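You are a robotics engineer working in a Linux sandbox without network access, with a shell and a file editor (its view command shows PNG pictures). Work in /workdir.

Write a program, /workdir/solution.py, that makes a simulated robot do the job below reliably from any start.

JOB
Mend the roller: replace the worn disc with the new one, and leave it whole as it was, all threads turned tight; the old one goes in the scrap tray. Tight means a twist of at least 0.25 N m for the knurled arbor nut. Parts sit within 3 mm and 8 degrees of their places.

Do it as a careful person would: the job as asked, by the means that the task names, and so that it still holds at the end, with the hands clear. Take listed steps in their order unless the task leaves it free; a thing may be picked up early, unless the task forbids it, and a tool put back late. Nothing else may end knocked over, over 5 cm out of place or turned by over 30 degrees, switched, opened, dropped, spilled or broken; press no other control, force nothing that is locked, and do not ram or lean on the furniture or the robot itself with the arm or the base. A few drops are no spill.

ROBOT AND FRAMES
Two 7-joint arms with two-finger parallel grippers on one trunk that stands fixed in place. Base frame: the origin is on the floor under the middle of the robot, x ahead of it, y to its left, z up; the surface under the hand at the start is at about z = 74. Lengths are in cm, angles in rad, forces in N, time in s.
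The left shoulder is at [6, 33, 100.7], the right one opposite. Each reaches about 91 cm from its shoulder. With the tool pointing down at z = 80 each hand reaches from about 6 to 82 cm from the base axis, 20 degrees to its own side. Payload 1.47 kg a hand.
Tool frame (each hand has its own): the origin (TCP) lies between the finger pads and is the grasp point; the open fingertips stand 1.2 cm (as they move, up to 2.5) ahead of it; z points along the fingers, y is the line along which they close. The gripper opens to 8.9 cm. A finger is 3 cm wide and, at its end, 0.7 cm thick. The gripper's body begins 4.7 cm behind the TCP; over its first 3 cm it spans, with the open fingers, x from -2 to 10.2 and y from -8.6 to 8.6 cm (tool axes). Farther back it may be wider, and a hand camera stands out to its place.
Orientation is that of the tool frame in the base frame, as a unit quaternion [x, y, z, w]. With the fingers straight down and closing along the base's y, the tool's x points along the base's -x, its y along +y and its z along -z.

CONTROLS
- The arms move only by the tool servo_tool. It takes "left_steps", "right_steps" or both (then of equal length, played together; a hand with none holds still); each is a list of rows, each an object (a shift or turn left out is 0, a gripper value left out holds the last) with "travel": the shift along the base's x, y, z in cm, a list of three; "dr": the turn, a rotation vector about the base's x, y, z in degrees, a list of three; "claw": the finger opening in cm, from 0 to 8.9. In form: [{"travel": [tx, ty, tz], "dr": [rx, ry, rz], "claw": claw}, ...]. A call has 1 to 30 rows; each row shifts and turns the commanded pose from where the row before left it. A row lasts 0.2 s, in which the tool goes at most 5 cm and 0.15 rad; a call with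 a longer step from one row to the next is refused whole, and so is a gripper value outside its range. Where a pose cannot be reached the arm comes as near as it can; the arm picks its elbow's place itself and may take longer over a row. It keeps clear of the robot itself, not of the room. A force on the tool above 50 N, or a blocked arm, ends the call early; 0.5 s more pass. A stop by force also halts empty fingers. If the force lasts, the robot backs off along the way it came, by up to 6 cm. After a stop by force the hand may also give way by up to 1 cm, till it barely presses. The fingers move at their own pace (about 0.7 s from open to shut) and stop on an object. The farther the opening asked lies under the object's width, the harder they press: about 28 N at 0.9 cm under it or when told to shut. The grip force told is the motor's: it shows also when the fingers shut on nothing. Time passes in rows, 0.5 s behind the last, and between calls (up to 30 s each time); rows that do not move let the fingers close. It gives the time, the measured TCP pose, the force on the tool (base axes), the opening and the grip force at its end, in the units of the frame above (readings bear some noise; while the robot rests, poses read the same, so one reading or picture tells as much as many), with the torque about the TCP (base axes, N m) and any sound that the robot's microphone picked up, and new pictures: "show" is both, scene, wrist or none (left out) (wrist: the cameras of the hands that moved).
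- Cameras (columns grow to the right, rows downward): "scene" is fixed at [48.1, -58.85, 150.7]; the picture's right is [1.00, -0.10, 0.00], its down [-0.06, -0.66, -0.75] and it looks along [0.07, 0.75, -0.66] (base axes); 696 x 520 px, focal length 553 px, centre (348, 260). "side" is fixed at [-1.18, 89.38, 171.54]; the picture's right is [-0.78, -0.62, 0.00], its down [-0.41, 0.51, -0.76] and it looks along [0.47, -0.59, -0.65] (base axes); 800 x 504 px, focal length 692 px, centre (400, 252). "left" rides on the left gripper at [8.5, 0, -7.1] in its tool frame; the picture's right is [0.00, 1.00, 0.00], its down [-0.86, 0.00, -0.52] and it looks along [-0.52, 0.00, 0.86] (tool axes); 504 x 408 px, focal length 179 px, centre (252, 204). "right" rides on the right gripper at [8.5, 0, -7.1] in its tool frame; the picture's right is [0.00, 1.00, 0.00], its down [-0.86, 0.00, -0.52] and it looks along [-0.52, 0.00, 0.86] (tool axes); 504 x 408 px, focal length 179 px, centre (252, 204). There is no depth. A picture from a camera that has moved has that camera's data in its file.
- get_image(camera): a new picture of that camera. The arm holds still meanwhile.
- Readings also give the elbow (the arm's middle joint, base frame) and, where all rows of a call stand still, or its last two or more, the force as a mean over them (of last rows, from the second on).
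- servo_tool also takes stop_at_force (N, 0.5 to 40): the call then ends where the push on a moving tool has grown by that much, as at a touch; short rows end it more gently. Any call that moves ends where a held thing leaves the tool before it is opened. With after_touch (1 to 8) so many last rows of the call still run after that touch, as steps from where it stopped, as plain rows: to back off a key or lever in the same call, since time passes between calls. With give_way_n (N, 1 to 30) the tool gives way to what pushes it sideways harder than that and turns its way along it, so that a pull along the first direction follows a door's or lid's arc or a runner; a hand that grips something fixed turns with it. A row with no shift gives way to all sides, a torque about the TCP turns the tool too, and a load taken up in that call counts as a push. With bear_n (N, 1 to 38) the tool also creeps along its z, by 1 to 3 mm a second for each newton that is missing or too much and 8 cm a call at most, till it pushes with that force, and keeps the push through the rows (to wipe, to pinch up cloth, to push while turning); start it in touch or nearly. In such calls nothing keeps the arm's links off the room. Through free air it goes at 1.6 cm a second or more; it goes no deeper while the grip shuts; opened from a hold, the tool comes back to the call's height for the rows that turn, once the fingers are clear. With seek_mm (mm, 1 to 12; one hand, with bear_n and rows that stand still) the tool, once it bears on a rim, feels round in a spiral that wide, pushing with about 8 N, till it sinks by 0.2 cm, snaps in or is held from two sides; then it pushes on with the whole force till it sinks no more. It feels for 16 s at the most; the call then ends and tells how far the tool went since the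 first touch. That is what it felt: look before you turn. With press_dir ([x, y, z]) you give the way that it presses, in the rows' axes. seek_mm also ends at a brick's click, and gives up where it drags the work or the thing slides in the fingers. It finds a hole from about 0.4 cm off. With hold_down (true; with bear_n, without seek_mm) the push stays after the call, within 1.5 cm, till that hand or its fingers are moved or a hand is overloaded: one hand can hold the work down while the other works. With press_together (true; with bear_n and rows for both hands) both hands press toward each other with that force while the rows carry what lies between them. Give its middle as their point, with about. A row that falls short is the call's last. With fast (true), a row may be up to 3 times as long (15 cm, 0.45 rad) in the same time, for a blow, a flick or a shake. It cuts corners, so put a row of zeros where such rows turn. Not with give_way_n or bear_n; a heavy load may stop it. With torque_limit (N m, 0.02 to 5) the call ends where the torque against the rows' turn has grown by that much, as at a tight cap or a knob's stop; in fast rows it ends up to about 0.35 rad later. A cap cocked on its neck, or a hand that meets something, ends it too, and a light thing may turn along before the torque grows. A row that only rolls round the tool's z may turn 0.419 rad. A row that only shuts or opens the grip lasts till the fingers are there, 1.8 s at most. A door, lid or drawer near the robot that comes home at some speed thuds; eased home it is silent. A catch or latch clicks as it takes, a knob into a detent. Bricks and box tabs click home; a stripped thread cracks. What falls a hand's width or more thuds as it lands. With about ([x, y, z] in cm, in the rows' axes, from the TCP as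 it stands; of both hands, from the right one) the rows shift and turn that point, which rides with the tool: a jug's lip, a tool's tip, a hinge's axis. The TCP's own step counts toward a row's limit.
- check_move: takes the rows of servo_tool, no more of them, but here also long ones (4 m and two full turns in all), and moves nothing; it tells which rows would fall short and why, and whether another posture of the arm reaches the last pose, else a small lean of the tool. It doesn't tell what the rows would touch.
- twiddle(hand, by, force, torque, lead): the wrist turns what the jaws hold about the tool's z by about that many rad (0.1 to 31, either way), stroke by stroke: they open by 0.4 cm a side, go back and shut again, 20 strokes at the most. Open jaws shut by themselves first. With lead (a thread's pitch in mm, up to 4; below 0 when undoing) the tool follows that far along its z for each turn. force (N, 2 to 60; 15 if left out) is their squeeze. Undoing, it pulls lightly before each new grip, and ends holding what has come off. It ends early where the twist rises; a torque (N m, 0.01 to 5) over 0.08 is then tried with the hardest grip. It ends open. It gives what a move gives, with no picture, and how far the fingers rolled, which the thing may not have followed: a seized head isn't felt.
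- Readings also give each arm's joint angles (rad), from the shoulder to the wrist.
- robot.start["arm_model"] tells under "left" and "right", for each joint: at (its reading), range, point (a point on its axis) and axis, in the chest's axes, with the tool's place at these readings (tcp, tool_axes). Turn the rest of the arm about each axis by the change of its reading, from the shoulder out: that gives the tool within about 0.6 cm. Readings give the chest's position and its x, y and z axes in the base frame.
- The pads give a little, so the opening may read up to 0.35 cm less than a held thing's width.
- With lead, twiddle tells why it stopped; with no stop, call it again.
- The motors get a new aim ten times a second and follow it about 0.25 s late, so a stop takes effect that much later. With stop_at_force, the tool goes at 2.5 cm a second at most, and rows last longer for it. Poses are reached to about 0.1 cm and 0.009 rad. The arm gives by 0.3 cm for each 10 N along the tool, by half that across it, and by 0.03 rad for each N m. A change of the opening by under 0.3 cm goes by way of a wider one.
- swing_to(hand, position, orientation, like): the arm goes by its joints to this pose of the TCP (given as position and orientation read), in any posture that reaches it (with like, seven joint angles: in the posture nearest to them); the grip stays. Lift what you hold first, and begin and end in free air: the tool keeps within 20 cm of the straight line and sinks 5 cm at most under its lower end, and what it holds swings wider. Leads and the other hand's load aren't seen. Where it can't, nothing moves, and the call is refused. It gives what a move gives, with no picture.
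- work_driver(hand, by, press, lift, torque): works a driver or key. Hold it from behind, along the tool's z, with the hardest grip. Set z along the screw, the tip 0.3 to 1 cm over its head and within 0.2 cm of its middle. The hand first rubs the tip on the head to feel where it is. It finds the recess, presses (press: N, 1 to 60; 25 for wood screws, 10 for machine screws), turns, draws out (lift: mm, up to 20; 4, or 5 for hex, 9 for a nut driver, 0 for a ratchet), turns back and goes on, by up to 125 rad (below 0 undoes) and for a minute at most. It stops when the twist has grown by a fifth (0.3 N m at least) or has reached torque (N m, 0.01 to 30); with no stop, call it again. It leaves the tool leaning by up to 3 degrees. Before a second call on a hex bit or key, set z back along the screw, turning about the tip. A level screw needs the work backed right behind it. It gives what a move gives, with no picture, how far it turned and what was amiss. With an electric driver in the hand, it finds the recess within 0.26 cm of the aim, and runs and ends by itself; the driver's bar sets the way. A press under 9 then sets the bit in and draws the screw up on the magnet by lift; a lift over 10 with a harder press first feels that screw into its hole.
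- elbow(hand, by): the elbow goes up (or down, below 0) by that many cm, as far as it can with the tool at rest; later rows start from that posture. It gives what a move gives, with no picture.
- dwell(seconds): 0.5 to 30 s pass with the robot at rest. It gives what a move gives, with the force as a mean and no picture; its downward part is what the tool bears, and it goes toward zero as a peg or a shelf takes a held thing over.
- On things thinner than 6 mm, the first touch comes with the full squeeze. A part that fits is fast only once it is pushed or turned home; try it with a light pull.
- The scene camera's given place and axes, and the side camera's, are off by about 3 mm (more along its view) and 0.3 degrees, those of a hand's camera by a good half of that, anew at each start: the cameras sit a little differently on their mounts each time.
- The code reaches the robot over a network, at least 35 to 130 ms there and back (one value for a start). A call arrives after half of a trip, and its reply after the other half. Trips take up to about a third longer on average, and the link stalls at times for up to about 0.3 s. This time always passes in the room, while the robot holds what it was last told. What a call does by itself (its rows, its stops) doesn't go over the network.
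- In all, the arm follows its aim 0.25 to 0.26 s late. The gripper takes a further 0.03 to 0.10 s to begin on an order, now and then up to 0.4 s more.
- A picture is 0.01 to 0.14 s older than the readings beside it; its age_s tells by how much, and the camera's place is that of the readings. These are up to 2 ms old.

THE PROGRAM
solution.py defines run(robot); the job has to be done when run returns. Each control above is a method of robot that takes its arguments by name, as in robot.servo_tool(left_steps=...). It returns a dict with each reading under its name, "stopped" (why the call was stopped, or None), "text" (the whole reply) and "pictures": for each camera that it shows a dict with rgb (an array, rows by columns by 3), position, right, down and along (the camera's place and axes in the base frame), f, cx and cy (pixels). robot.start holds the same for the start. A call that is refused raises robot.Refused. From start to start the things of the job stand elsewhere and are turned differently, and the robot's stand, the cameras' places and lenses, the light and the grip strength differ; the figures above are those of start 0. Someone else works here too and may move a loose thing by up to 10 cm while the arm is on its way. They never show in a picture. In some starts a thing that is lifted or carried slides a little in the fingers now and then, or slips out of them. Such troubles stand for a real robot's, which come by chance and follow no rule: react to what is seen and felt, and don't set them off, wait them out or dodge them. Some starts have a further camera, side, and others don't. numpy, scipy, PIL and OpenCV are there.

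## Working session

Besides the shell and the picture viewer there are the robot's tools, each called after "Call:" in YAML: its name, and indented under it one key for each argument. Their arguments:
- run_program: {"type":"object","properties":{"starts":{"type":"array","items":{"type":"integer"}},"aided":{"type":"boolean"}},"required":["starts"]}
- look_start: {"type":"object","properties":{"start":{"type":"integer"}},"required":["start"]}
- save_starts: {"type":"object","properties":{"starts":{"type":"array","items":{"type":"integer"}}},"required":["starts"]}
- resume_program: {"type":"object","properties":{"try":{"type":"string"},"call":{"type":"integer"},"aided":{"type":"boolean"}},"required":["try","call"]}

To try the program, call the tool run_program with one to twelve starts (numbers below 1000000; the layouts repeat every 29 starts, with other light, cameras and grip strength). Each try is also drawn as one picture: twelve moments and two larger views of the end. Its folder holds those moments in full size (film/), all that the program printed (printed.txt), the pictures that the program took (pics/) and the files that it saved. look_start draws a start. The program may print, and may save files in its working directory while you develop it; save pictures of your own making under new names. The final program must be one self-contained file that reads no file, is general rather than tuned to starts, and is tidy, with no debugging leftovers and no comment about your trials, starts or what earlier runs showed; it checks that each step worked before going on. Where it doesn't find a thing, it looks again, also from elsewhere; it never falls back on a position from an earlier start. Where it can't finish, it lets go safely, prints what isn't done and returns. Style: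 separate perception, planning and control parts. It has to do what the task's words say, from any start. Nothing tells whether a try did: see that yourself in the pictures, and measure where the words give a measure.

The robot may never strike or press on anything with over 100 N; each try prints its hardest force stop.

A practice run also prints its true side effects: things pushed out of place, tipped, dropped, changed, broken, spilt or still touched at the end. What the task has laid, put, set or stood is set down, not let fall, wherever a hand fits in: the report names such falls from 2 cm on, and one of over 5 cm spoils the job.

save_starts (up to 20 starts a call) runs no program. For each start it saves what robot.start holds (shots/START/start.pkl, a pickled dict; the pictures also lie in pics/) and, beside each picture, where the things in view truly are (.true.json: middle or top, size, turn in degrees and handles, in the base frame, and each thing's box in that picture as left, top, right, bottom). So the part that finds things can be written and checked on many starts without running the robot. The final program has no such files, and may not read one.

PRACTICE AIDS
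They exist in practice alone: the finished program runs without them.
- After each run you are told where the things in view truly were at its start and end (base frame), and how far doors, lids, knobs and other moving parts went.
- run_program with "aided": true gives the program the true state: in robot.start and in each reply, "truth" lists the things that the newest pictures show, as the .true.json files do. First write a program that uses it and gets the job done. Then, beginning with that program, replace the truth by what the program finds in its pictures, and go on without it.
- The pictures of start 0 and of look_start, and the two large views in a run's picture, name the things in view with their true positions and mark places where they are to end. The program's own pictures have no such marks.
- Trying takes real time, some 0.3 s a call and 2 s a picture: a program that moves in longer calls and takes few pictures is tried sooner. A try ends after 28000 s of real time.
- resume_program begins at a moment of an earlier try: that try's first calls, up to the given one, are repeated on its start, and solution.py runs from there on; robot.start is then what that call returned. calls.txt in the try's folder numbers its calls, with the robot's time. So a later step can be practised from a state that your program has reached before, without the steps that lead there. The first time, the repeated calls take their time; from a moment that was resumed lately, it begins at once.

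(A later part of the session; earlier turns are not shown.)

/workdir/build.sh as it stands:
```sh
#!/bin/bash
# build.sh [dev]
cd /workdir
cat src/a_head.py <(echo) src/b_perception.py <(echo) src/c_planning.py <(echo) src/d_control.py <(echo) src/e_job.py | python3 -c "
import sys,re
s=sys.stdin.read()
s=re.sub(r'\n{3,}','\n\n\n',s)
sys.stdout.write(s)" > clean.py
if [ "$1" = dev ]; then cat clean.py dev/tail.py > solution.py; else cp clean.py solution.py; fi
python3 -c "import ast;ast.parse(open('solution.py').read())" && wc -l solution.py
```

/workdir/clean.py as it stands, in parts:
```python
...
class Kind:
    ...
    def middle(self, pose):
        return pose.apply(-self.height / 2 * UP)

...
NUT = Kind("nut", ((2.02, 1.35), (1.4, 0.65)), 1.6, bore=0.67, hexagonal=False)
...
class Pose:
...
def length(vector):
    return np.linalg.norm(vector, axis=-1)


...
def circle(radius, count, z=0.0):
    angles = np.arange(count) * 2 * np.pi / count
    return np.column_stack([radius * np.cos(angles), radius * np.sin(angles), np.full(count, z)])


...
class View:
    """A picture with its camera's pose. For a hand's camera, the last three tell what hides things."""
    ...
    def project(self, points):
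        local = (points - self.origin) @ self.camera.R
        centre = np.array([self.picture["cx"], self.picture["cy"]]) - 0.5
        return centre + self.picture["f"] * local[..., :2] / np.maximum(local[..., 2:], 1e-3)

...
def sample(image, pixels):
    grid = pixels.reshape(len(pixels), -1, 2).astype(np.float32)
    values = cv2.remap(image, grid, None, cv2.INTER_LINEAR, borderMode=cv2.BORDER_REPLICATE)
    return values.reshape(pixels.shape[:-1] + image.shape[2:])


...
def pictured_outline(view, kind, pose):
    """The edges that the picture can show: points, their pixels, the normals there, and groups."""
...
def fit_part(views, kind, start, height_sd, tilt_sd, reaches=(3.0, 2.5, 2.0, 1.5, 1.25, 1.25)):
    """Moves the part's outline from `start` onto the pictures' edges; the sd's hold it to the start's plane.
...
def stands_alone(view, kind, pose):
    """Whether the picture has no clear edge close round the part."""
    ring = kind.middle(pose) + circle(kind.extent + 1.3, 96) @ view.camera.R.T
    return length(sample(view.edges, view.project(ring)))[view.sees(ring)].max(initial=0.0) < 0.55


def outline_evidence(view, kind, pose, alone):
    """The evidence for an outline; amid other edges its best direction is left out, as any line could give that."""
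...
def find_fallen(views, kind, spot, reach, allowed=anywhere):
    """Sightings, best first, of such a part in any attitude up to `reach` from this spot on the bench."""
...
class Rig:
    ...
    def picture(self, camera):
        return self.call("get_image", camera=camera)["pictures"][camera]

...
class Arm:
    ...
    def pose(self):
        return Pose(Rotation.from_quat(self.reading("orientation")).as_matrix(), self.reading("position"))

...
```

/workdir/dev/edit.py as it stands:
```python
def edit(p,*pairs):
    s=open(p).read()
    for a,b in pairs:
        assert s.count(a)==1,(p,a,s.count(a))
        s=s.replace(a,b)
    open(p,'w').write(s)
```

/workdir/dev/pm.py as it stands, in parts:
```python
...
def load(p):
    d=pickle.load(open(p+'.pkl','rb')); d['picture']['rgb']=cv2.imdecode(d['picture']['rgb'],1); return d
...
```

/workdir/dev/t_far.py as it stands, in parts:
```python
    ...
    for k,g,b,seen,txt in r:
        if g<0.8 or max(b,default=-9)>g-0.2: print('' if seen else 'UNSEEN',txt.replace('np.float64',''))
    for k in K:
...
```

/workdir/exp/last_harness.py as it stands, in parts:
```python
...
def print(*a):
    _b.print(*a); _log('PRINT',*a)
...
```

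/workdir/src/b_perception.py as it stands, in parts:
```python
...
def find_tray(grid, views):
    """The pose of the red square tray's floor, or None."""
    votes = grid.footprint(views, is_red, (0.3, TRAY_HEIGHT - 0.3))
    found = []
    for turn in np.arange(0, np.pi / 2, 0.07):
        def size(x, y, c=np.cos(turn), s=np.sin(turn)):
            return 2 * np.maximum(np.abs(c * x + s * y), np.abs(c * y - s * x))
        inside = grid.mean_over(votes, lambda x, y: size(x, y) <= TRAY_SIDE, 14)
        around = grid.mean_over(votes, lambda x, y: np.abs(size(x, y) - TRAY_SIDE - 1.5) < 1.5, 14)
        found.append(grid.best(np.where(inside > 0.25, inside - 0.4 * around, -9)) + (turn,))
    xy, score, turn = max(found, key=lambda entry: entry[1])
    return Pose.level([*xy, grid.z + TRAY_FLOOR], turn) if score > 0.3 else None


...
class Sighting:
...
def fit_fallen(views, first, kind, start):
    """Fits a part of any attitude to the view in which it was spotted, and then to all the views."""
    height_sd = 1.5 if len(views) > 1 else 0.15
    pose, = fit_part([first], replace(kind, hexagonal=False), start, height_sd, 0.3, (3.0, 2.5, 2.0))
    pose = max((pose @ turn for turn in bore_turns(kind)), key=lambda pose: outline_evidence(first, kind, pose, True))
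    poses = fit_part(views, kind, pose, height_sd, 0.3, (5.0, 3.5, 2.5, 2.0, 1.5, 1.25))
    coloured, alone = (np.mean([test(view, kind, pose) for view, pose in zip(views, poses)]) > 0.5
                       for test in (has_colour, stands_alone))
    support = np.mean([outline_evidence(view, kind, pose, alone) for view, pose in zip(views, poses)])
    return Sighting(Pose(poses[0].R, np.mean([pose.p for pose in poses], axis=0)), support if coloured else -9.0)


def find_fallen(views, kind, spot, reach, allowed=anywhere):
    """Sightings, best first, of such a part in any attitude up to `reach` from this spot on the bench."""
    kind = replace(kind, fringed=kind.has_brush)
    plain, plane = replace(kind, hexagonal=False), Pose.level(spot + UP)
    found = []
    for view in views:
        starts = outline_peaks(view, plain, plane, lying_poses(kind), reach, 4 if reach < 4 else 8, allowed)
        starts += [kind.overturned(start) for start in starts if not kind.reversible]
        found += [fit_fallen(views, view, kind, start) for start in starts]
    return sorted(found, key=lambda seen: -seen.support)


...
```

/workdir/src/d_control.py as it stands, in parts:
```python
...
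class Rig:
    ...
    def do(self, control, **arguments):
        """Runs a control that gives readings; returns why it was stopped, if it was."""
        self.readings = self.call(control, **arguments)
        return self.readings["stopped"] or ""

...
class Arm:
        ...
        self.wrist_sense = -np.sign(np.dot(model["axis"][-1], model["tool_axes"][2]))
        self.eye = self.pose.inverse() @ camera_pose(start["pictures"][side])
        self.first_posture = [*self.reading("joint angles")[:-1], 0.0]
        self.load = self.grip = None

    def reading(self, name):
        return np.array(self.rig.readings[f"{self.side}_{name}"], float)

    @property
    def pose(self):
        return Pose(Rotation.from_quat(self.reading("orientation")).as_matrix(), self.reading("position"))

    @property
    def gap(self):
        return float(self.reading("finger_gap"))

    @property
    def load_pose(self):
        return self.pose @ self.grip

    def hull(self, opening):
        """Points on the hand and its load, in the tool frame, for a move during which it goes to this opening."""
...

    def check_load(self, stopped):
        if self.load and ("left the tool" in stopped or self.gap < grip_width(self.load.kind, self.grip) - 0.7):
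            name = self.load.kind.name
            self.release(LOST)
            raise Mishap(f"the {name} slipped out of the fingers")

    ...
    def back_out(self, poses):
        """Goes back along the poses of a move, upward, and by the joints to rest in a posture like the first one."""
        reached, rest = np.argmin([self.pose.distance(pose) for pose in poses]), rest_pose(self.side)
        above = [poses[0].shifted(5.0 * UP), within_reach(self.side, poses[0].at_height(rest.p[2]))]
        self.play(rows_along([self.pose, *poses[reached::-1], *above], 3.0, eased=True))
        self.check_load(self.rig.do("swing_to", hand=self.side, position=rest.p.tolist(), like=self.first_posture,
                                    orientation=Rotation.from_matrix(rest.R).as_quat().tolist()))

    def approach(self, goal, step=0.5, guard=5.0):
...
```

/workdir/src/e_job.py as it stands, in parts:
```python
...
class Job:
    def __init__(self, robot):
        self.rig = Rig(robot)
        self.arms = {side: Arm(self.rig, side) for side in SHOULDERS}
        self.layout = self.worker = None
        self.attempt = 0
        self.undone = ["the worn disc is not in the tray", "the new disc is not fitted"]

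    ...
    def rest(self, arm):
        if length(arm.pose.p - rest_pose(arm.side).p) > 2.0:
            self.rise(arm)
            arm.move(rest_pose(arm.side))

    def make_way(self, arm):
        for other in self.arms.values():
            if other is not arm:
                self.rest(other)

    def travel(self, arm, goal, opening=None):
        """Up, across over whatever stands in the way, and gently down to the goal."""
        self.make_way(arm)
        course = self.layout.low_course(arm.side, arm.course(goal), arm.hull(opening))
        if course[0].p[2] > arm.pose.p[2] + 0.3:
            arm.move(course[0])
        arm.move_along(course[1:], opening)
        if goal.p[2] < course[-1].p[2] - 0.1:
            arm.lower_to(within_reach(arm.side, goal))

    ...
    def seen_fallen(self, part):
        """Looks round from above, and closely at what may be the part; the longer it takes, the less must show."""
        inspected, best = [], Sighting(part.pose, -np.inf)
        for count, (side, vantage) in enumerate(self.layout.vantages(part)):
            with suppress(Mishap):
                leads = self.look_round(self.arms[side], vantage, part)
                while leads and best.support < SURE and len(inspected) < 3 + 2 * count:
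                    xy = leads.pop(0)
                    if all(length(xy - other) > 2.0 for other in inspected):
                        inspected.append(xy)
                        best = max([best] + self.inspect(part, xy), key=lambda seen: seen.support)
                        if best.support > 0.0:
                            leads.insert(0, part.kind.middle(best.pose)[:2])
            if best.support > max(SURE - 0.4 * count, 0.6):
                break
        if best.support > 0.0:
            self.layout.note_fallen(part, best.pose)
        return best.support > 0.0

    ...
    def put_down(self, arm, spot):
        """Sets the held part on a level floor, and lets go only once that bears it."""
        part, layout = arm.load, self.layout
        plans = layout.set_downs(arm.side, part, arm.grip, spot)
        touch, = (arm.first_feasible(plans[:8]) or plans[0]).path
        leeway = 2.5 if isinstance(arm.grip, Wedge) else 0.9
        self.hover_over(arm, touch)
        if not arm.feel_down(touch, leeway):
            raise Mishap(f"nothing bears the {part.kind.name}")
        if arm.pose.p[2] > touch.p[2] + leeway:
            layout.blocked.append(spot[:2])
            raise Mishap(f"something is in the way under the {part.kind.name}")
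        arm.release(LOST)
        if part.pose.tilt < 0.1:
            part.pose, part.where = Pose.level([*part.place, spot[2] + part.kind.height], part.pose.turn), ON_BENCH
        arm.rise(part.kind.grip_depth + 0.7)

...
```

```bash
cd /workdir && export OMP_NUM_THREADS=1 OPENBLAS_NUM_THREADS=1 && cat > dev/t_edge.py <<'EOF'
import sys,re,pickle,glob,numpy as np,cv2
sys.path[:0]=['.']
import clean as S
def view(p):
    d=pickle.load(open(p,'rb')); pic=dict(d['picture']); pic['rgb']=cv2.imdecode(pic['rgb'],1)
    if 'tool' not in d: return None,None
    tool=S.Pose(*d['tool']); return S.View(pic,tool@S.Pose(*d['eye']),d['balance'],tool,d['gap']),d['truth']
def inspections(pat,name):
    for f in sorted(glob.glob(pat+'/log.txt')):
        L=open(f).read().split('\n')
        for i,l in enumerate(L):
            if l.startswith('>> inspect '+name):
                ims=[]
                for m in L[i+1:]:
                    if m.startswith('>>') or 'seen [' in m: break
                    g=re.match(r'#(\d+) image (left|right)',m)
                    if g: ims.append(f.replace('log.txt','p%03d.pkl'%int(g.group(1))))
                if len(ims)==3: yield ims,eval(l[l.index('['):]),m
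def tile(v,kind,pose,c,size=300,half=3.5,draw=True):
    u=v.project(c); r=v.picture['f']*half/np.linalg.norm(c-v.origin); s=size/(2*r)
    M=np.array([[s,0,-s*(u[0]-r)],[0,s,-s*(u[1]-r)]])
    im=cv2.warpAffine(np.clip(v.picture['rgb'][:,:,::-1]*1.6,0,255).astype(np.uint8),M,(size,size),flags=cv2.INTER_CUBIC)
    if draw:
        for q in S.pictured_outline(v,kind,pose)[1]: cv2.circle(im,tuple(np.round(M@np.append(q,1)).astype(int).tolist()),1,(0,255,255),-1)
    return im
if __name__=='__main__':
    rows=[]
    for ims,xy,m in inspections('runs/040_start19','nut'):
        if 'tilt 90' not in m or np.hypot(xy[0]-43,xy[1]-37)>5: continue
        vs=[view(p)[0] for p in ims]; f=S.find_fallen(vs,S.NUT,np.array([*xy,74.]),3.0)
        print(ims[0],[(np.round(S.NUT.middle(q.pose),2).tolist(),np.round(q.pose.R[:,2],2).tolist(),round(q.support,2)) for q in f[:8]])
        c=S.NUT.middle(f[0].pose)
        rows.append(np.hstack([tile(v,S.NUT,f[0].pose,c,draw=d) for v in vs for d in (False,True)]))
    cv2.imwrite('dev/edge.png',np.vstack(rows))
EOF
python3 dev/t_edge.py | sed 's/np.float64//g'
```

```text
runs/040_start19/p112.pkl [([42.82, 34.52, 76.09], [-0.35, 0.94, 0.03], (1.87)), ([42.59, 35.1, 76.0], [0.36, -0.93, -0.01], (0.72)), ([42.59, 35.1, 75.99], [0.36, -0.93, -0.01], (0.7)), ([42.43, 35.19, 76.84], [-0.32, 0.94, 0.11], (0.5)), ([42.65, 34.88, 75.64], [-0.35, 0.94, 0.06], (-0.07)), ([43.21, 34.74, 75.37], [-0.39, 0.92, 0.04], (-0.12)), ([43.11, 34.88, 75.89], [0.32, 0.75, 0.58], (-0.13)), ([42.72, 35.02, 75.16], [-0.44, 0.9, -0.06], (-0.24))]
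runs/040_start19/p525.pkl [([43.15, 39.05, 75.98], [-0.44, 0.9, 0.01], (1.38)), ([43.11, 39.11, 75.81], [-0.47, 0.88, -0.03], (1.28)), ([43.62, 39.22, 76.13], [-0.48, 0.88, 0.04], (0.82)), ([42.84, 39.57, 75.91], [0.46, -0.89, -0.0], (0.43)), ([42.84, 39.57, 75.89], [0.46, -0.89, 0.0], (0.38)), ([42.84, 39.57, 75.87], [0.46, -0.89, 0.01], (0.36)), ([43.16, 38.87, 75.89], [-0.46, 0.89, -0.05], (-0.03)), ([43.75, 39.23, 76.03], [0.49, -0.87, -0.05], (-0.42))]
```

View /workdir/dev/edge.png

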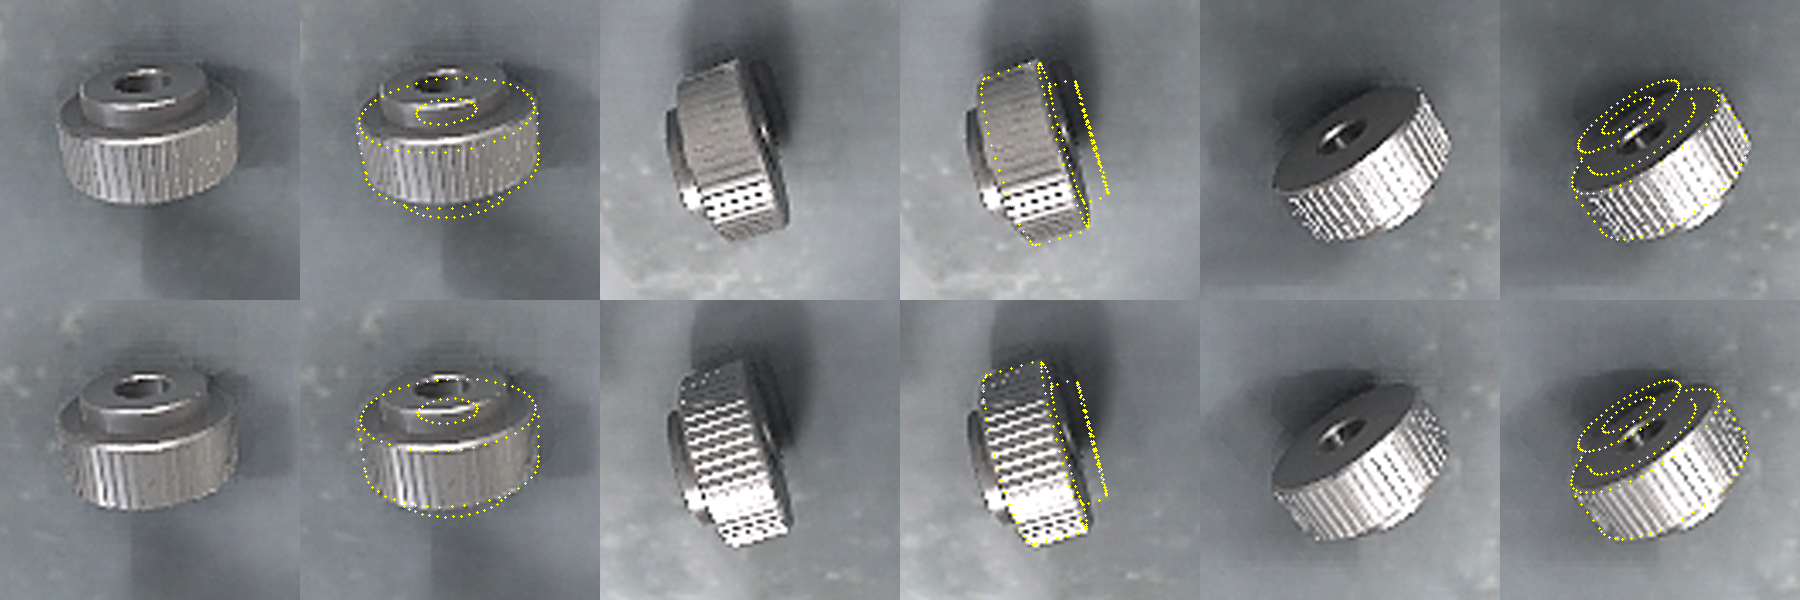

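```bash
cd /workdir && export OMP_NUM_THREADS=1 OPENBLAS_NUM_THREADS=1 && cat > dev/t_edge2.py <<'EOF'
import sys; sys.path[:0]=['.','dev']
from t_edge import *
rows=[]
for ims,xy,m in inspections('runs/040_start19','nut'):
    if 'tilt 90' not in m or np.hypot(xy[0]-43,xy[1]-37)>5: continue
    vs=[view(p)[0] for p in ims]; f=S.find_fallen(vs,S.NUT,np.array([*xy,74.]),3.0)
    right=[q for q in f if q.pose.R[1,2]<-0.8][0]
    for q in (f[0],right):
        ps=S.fit_part(vs,S.NUT,q.pose,1.5,0.3,(2.,1.5,1.25))
        print(round(q.support,2),[(round(S.outline_evidence(v,S.NUT,p,True),2),round(S.outline_evidence(v,S.NUT,p,False),2),S.stands_alone(v,S.NUT,p),round(float(S.length(S.sample(v.edges,v.project(S.NUT.middle(p)+S.circle(3.32,96)@v.camera.R.T))).max()),2)) for v,p in zip(vs,ps)])
    c=S.NUT.middle(right.pose)
    rows.append(np.hstack([tile(v,S.NUT,p,c,size=500,half=3.) for v,p in zip(vs,ps)]))
cv2.imwrite('dev/edge.png',np.vstack(rows))
EOF
python3 dev/t_edge2.py | sed 's/np.float64//g;s/np\.//g'
```

```text
1.87 [((2.45), (0.87), True_, 0.45), ((1.72), (0.19), False_, 0.6), ((1.59), (0.4), True_, 0.5)]
0.72 [((3.54), (1.16), False_, 0.59), ((2.49), (0.33), False_, 0.61), ((2.23), (0.59), True_, 0.54)]
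1.38 [((1.46), (-0.01), True_, 0.51), ((1.6), (0.2), False_, 0.73), ((1.09), (-0.27), True_, 0.43)]
0.43 [((2.37), (0.16), True_, 0.54), ((2.63), (0.39), False_, 0.71), ((2.03), (0.57), False_, 0.58)]
```

View /workdir/dev/edge.png

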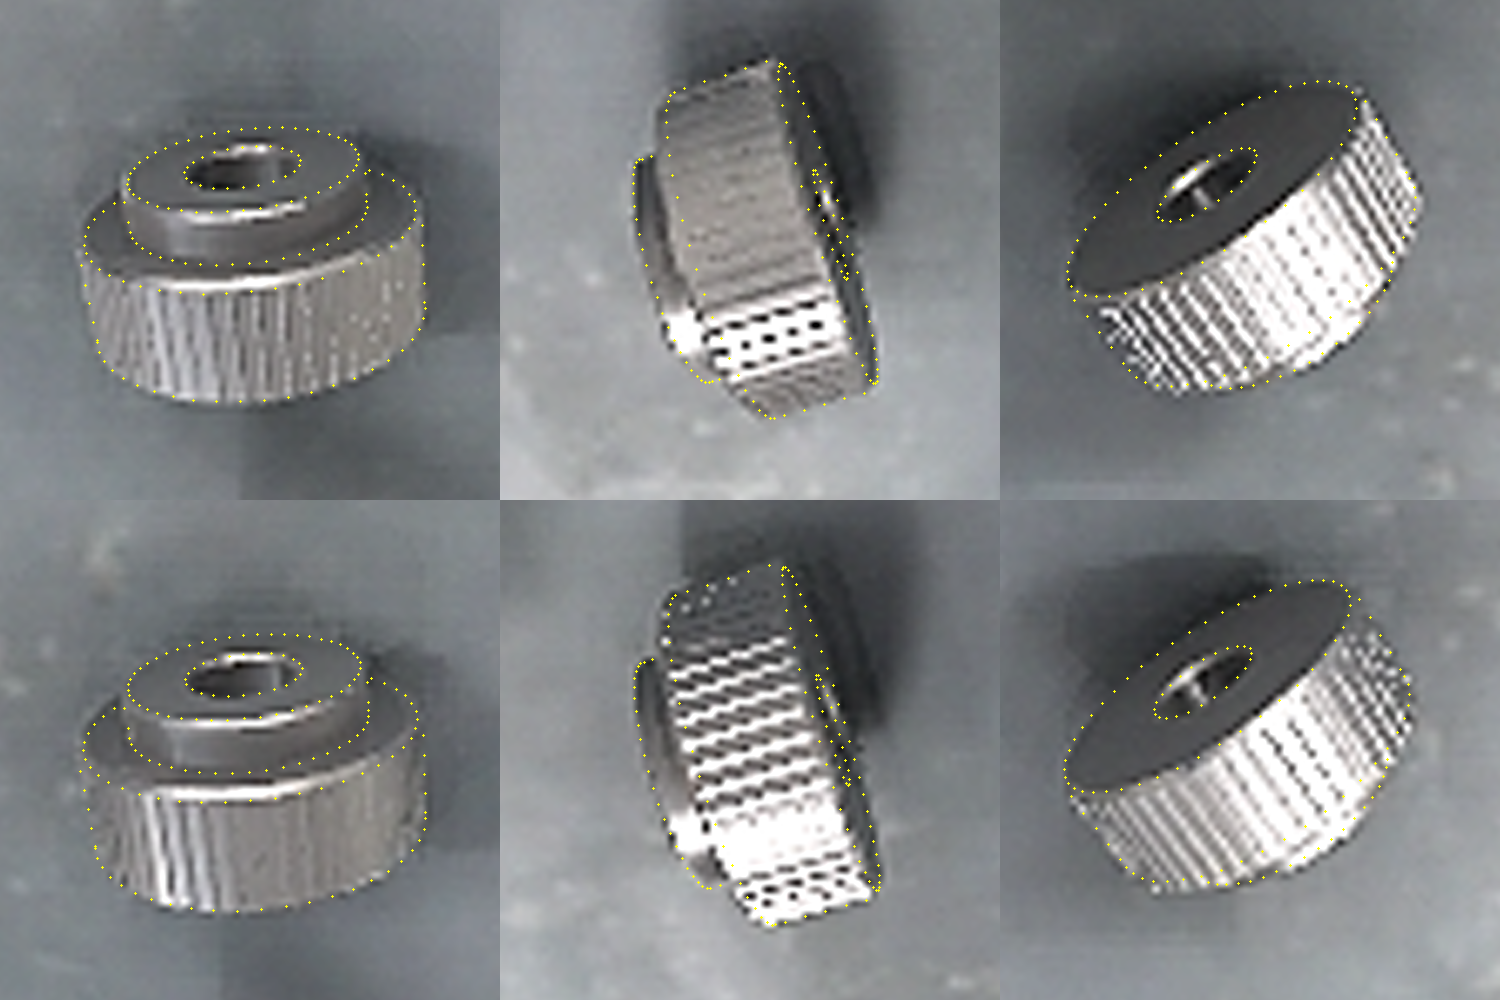

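```bash
cd /workdir && export OMP_NUM_THREADS=1 OPENBLAS_NUM_THREADS=1 && python3 - <<'EOF'
import sys; sys.path.insert(0,'dev')
from edit import edit
edit('src/b_perception.py',
('''    """Fits a part of any attitude to the view in which it was spotted, and then to all the views."""
''','''    """Fits a part of any attitude to the view in which it was spotted, then to all; gives a pose for each view."""
'''),
('''    poses = fit_part(views, kind, pose, height_sd, 0.3, (5.0, 3.5, 2.5, 2.0, 1.5, 1.25))
    coloured, alone = (np.mean([test(view, kind, pose) for view, pose in zip(views, poses)]) > 0.5
                       for test in (has_colour, stands_alone))
    support = np.mean([outline_evidence(view, kind, pose, alone) for view, pose in zip(views, poses)])
    return Sighting(Pose(poses[0].R, np.mean([pose.p for pose in poses], axis=0)), support if coloured else -9.0)
''','''    return fit_part(views, kind, pose, height_sd, 0.3, (5.0, 3.5, 2.5, 2.0, 1.5, 1.25))


def rate_fits(views, kind, fits):
    """Sightings, best first, for these fits; rivals at one place stand alone if one of them does."""
    def mean(measure, poses, *arguments):
        return np.mean([measure(view, kind, pose, *arguments) for view, pose in zip(views, poses)])

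    lone = [kind.middle(poses[0]) for poses in fits if mean(stands_alone, poses) > 0.5]
    found = []
    for poses in fits:
        alone = any(length(kind.middle(poses[0]) - middle) < 1.0 for middle in lone)
        support = mean(outline_evidence, poses, alone) if mean(has_colour, poses) > 0.5 else -9.0
        found.append(Sighting(Pose(poses[0].R, np.mean([pose.p for pose in poses], axis=0)), support))
    return sorted(found, key=lambda seen: -seen.support)
'''),
('''    found = []
    for view in views:
        starts''','''    fits = []
    for view in views:
        starts'''),
('''        found += [fit_fallen(views, view, kind, start) for start in starts]
    return sorted(found, key=lambda seen: -seen.support)
''','''        fits += [fit_fallen(views, view, kind, start) for start in starts]
    return rate_fits(views, kind, fits)
'''))
edit('src/d_control.py',
('''        self.check_load(self.rig.do("swing_to", hand=self.side, position=rest.p.tolist(), like=self.first_posture,
                                    orientation=Rotation.from_matrix(rest.R).as_quat().tolist()))
''','''        with suppress(Mishap):
            self.rig.do("swing_to", hand=self.side, position=rest.p.tolist(), like=self.first_posture,
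                        orientation=Rotation.from_matrix(rest.R).as_quat().tolist())
        self.check_load()
'''),
('''    def check_load(self, stopped):''','''    def check_load(self, stopped=""):'''),
('''    @property
    def load_pose(self):''','''    @property
    def is_slanted(self):
        return self.pose.tilt < np.pi - 0.25

    @property
    def load_pose(self):'''))
edit('src/e_job.py',
('''        """Up, across over whatever stands in the way, and gently down to the goal."""
        self.make_way(arm)
''','''        """Up, across over whatever stands in the way, and gently down to the goal."""
        self.make_way(arm)
        if arm.is_slanted and not arm.load:
            arm.back_out([arm.pose])    # a slant leaves the arm near the ends of its joints
'''),
('''        if part.pose.tilt < 0.1:
''','''        if part.pose.tilt < 0.1 and (part.kind.reversible or not arm.is_slanted):
'''))
EOF
./build.sh && python3 dev/lint.py; cat > dev/t_rate.py <<'EOF'
import sys; sys.path[:0]=['.','dev']
from t_edge import *
K={'nut':S.NUT,'flange':S.FLANGE,'spacer':S.SPACER,'disc':S.DISC,'worn disc':S.WORN}
new=S.rate_fits; old_res=[]
def both(views,kind,fits):
    old_res[:]=sorted([new(views,kind,[f])[0] for f in fits],key=lambda q:-q.support); return new(views,kind,fits)
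S.rate_fits=both
for name in ('nut','flange','spacer','worn disc','disc'):
  for pat in ('runs/04*','runs/02[0-4]*','runs/039*'):
    for ims,xy,m in inspections(pat,name):
        try: vs=[view(p)[0] for p in ims]
        except Exception: continue
        k=K[name]; f=S.find_fallen(vs,k,np.array([*xy,74.]),3.0)
        if not f: continue
        d=lambda q:(np.round(k.middle(q.pose),1).tolist(),round(np.degrees(q.pose.tilt)),round(float(q.support),2))
        print(name,ims[0],'SAME' if d(f[0])==d(old_res[0]) else 'DIFF old %s'%(d(old_res[0]),),d(f[0]),m[m.find('TRUE'):] if 'TRUE' in m else '',flush=True)
EOF
timeout 2400 python3 dev/t_rate.py > dev/t_rate.txt 2>&1; grep -c SAME dev/t_rate.txt; grep -v SAME dev/t_rate.txt
```

```text
1991 solution.py
unused globals ['run']
unused members []
unknown members ['CELL']
Still running in the background as job /tmp/bash_jobs.1000/883162d20714 (pid 12613).
```

```bash
cd /workdir; ls /tmp/bash_jobs.1000/883162d20714; cat /tmp/bash_jobs.1000/883162d20714/rc 2>/dev/null; wc -l dev/t_rate.txt; grep -v SAME dev/t_rate.txt | head -60; ps aux | grep t_rate | head
```

```text
pid
stderr
stdout
waiter
281 dev/t_rate.txt
nut runs/040_start19/p112.pkl DIFF old ([42.8, 34.5, 76.1], 88, 1.87) ([42.6, 35.1, 76.0], 90, 2.9) TRUE [42.6, 35.1, 75.9] tilt 90
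nut runs/040_start19/p525.pkl DIFF old ([43.1, 39.0, 76.0], 89, 1.38) ([42.8, 39.6, 75.9], 90, 2.31) TRUE [42.9, 39.5, 75.9] tilt 90
nut runs/040_start19/p648.pkl DIFF old ([42.6, 41.9, 75.1], 178, 4.28) ([42.6, 41.9, 75.1], 178, 6.49) TRUE [42.6, 41.9, 75.0] tilt 180
disc runs/040_start1/p453.pkl DIFF old ([51.7, 59.8, 74.9], 1, 5.32) ([51.7, 59.8, 74.9], 1, 7.99) TRUE [51.7, 59.8, 75.1] tilt 0
disc runs/040_start12/p101.pkl DIFF old ([47.3, 30.4, 75.0], 1, 4.93) ([47.3, 30.5, 75.2], 3, 7.05) TRUE [47.3, 30.5, 75.1] tilt 0
disc runs/020_start2/p221.pkl DIFF old ([66.5, 28.1, 74.6], 1, 5.09) ([66.5, 28.1, 74.6], 1, 7.71) TRUE [66.5, 28.1, 75.1] tilt 0
agent    12628  0.0  0.0   7696  3308 ?        S    06:50   0:00 timeout 2400 python3 dev/t_rate.py
agent    12837  0.0  0.0   4320  2632 ?        S    07:10   0:00 grep t_rate
```

```bash
cd /workdir; cat dev/t_rate.py; cat build.sh; wc -l src/*
```

```text
import sys; sys.path[:0]=['.','dev']
from t_edge import *
K={'nut':S.NUT,'flange':S.FLANGE,'spacer':S.SPACER,'disc':S.DISC,'worn disc':S.WORN}
new=S.rate_fits; old_res=[]
def both(views,kind,fits):
    old_res[:]=sorted([new(views,kind,[f])[0] for f in fits],key=lambda q:-q.support); return new(views,kind,fits)
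S.rate_fits=both
for name in ('nut','flange','spacer','worn disc','disc'):
  for pat in ('runs/04*','runs/02[0-4]*','runs/039*'):
    for ims,xy,m in inspections(pat,name):
        try: vs=[view(p)[0] for p in ims]
        except Exception: continue
        k=K[name]; f=S.find_fallen(vs,k,np.array([*xy,74.]),3.0)
        if not f: continue
        d=lambda q:(np.round(k.middle(q.pose),1).tolist(),round(np.degrees(q.pose.tilt)),round(float(q.support),2))
        print(name,ims[0],'SAME' if d(f[0])==d(old_res[0]) else 'DIFF old %s'%(d(old_res[0]),),d(f[0]),m[m.find('TRUE'):] if 'TRUE' in m else '',flush=True)
#!/bin/bash
# build.sh [dev]
cd /workdir
cat src/a_head.py <(echo) src/b_perception.py <(echo) src/c_planning.py <(echo) src/d_control.py <(echo) src/e_job.py | python3 -c "
import sys,re
s=sys.stdin.read()
s=re.sub(r'\n{3,}','\n\n\n',s)
sys.stdout.write(s)" > clean.py
if [ "$1" = dev ]; then cat clean.py dev/tail.py > solution.py; else cp clean.py solution.py; fi
python3 -c "import ast;ast.parse(open('solution.py').read())" && wc -l solution.py
  188 src/a_head.py
  564 src/b_perception.py
  480 src/c_planning.py
  240 src/d_control.py
  516 src/e_job.py
 1988 total
```

```bash
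cd /workdir; cut -d' ' -f1 dev/t_rate.txt | sort | uniq -c; tail -3 dev/t_rate.txt; kill -- -$(cat /tmp/bash_jobs.1000/883162d20714/pid); cat src/a_head.py
```

```text
     77 disc
     19 flange
    144 nut
      8 spacer
     35 worn
disc runs/020_start7/p408.pkl SAME ([19.6, 13.6, 78.7], 67, -1.26) TRUE [19.4, 18.1, 73.9] tilt 180
disc runs/022_start76/p218.pkl SAME ([40.0, 1.6, 75.1], 1, 4.7) TRUE [40.0, 1.6, 75.1] tilt 0
disc runs/022_start78/p260.pkl SAME ([55.1, 22.5, 74.7], 1, 7.55) TRUE [55.1, 22.5, 75.1] tilt 0
"""Mend the brush roller.

The nut, the flange and the discs and spacers above the worn disc come off the arbor and
wait on the bench, the worn disc goes into the scrap tray, the new one takes its place, and
the rest goes back in reverse order before the nut is turned tight.

Lengths are in cm, angles in rad, forces in N. The file has four parts: perception
(pictures to poses), planning (poses to hand poses), control (the arms) and the job.
"""
from contextlib import suppress
from dataclasses import dataclass, field, replace
from functools import cache, cached_property
from itertools import combinations, product

import cv2
import numpy as np
from scipy import linalg, ndimage, optimize
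from scipy.spatial.transform import Rotation, Slerp

UP = np.array([0.0, 0.0, 1.0])
DOWNWARD = np.diag([1.0, -1.0, -1.0])   # half a turn about x
SIXTH = np.pi / 3


@dataclass(frozen=True)
class Kind:
    """A ring-shaped part. Its frame lies in the middle of its top face, x toward a corner of the bore."""
    name: str
    steps: tuple        # (radius, height) of its cylinders from the top down; the fingers grip the first
    grip_depth: float   # how far the fingertips go under the top face
    bore: float = 1.03  # the bore's mean radius
    hexagonal: bool = True
    fringed: bool = False   # whether the blurred tips of the bristles count as its outline

    @property
    def radius(self):
        return self.steps[0][0]

    @property
    def extent(self):
        return max(radius for radius, _ in self.steps)

    @property
    def height(self):
        return sum(height for _, height in self.steps)

    @property
    def has_brush(self):
        return self.extent > self.radius

    @property
    def reversible(self):
        return len(self.steps) == 1

    @property
    def opening(self):
        """The gap at which the fingers stand clear of the part."""
        return 2 * self.radius + 1.4

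    @cached_property
    def cylinders(self):
        """The radius, the top and the bottom of each step."""
        levels = -np.cumsum([0.0] + [height for _, height in self.steps])
        return [(radius, top, bottom) for (radius, _), top, bottom in zip(self.steps, levels, levels[1:])]

    @cached_property
    def corners(self):
        """Points on all its rims."""
        return np.vstack([circle(radius, 24, z) for radius, *levels in self.cylinders for z in levels])

    def middle(self, pose):
        return pose.apply(-self.height / 2 * UP)

    def levels(self, pose):
        """The heights of its lowest and its highest point."""
        heights = pose.apply(self.corners)[:, 2]
        return heights.min(), heights.max()

    def overturned(self, pose):
        """The pose of the part in the same place with its faces swapped."""
        return pose @ Pose(DOWNWARD, -self.height * UP)

    def stood(self, attitude, spot):
        """The pose in which the part, so turned, rests on a level floor with its middle over that spot."""
        pose = Pose(attitude, np.zeros(3))
        return pose.shifted(spot - np.append(self.middle(pose)[:2], self.levels(pose)[0]))


HUB_HEIGHT, BRUSH_THICKNESS = 1.0, 1.2
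NUT = Kind("nut", ((2.02, 1.35), (1.4, 0.65)), 1.6, bore=0.67, hexagonal=False)
FLANGE = Kind("flange", ((2.7, 1.0),), 0.8)
SPACER = Kind("spacer", ((2.0, 1.0),), 0.8)
DISC = Kind("disc", ((2.0, HUB_HEIGHT), (5.0, BRUSH_THICKNESS)), 0.8)
WORN = replace(DISC, name="worn disc")

BENCH_Z = 74.0          # roughly; it is measured before anything is gripped
ARBOR_HEIGHT = 19.0     # the stud's end, flush with the tight nut, over the bench
STUD_LENGTH = 2.1       # from the stud's end down to the hexagon
PITCH = 0.175
THREAD_START = 1.0      # a loose nut rests this far above its tight place
BORE_APOTHEM = 0.975
CHAMFER = 0.07
CLAMP_RADIUS = 2.6      # of the plates that hold a disc's bristles
PLATE_SIDE, PLATE_HEIGHT = 12.0, 1.5
TRAY_SIDE, TRAY_HEIGHT, TRAY_FLOOR = 16.0, 3.5, 0.4


class Failure(Exception):
    """The job cannot go on."""


class Mishap(Exception):
    """A step went wrong in a way that another look and another try can mend."""


@dataclass(frozen=True)
class Pose:
    R: np.ndarray
    p: np.ndarray

    @staticmethod
    def level(position, turn=0.0):
        return Pose(spin(turn * UP), np.array(position, float))

    def __matmul__(self, other):
        return Pose(self.R @ other.R, self.R @ other.p + self.p)

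    def inverse(self):
        return Pose(self.R.T, -self.R.T @ self.p)

    def apply(self, points):
        return points @ self.R.T + self.p

    def shifted(self, shift):
        return Pose(self.R, self.p + shift)

    def at_height(self, z):
        return self.shifted((z - self.p[2]) * UP)

    def distance(self, other):
        """How far a point 10 cm from the origin may move from the one pose to the other."""
        return length(self.p - other.p) + 10.0 * length(spin_vector(self.R.T @ other.R))

    @property
    def turn(self):
        """The direction of the x axis, seen from above."""
        return np.arctan2(self.R[1, 0], self.R[0, 0])

    @property
    def tilt(self):
        """The angle between the z axis and straight up."""
        return np.arccos(np.clip(self.R[2, 2], -1.0, 1.0))


def spin(vector):
    return Rotation.from_rotvec(vector).as_matrix()


def spin_vector(matrix):
    return Rotation.from_matrix(matrix).as_rotvec()


def wrap(angle, period=2 * np.pi):
    return (angle + period / 2) % period - period / 2


def length(vector):
    return np.linalg.norm(vector, axis=-1)


def unit(vector):
    return vector / np.maximum(length(vector), 1e-9)[..., None]


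def toward(heading):
    return np.array([np.cos(heading), np.sin(heading), 0.0])


def circle(radius, count, z=0.0):
    angles = np.arange(count) * 2 * np.pi / count
    return np.column_stack([radius * np.cos(angles), radius * np.sin(angles), np.full(count, z)])


def finger_reach(gap):
    """How far the fingertips stand ahead of the TCP at this opening."""
    return np.interp(gap, [0, 2, 3, 4, 5, 6, 7, 8.9], [2.45, 2.55, 2.52, 2.45, 2.33, 2.15, 1.9, 1.25])
```

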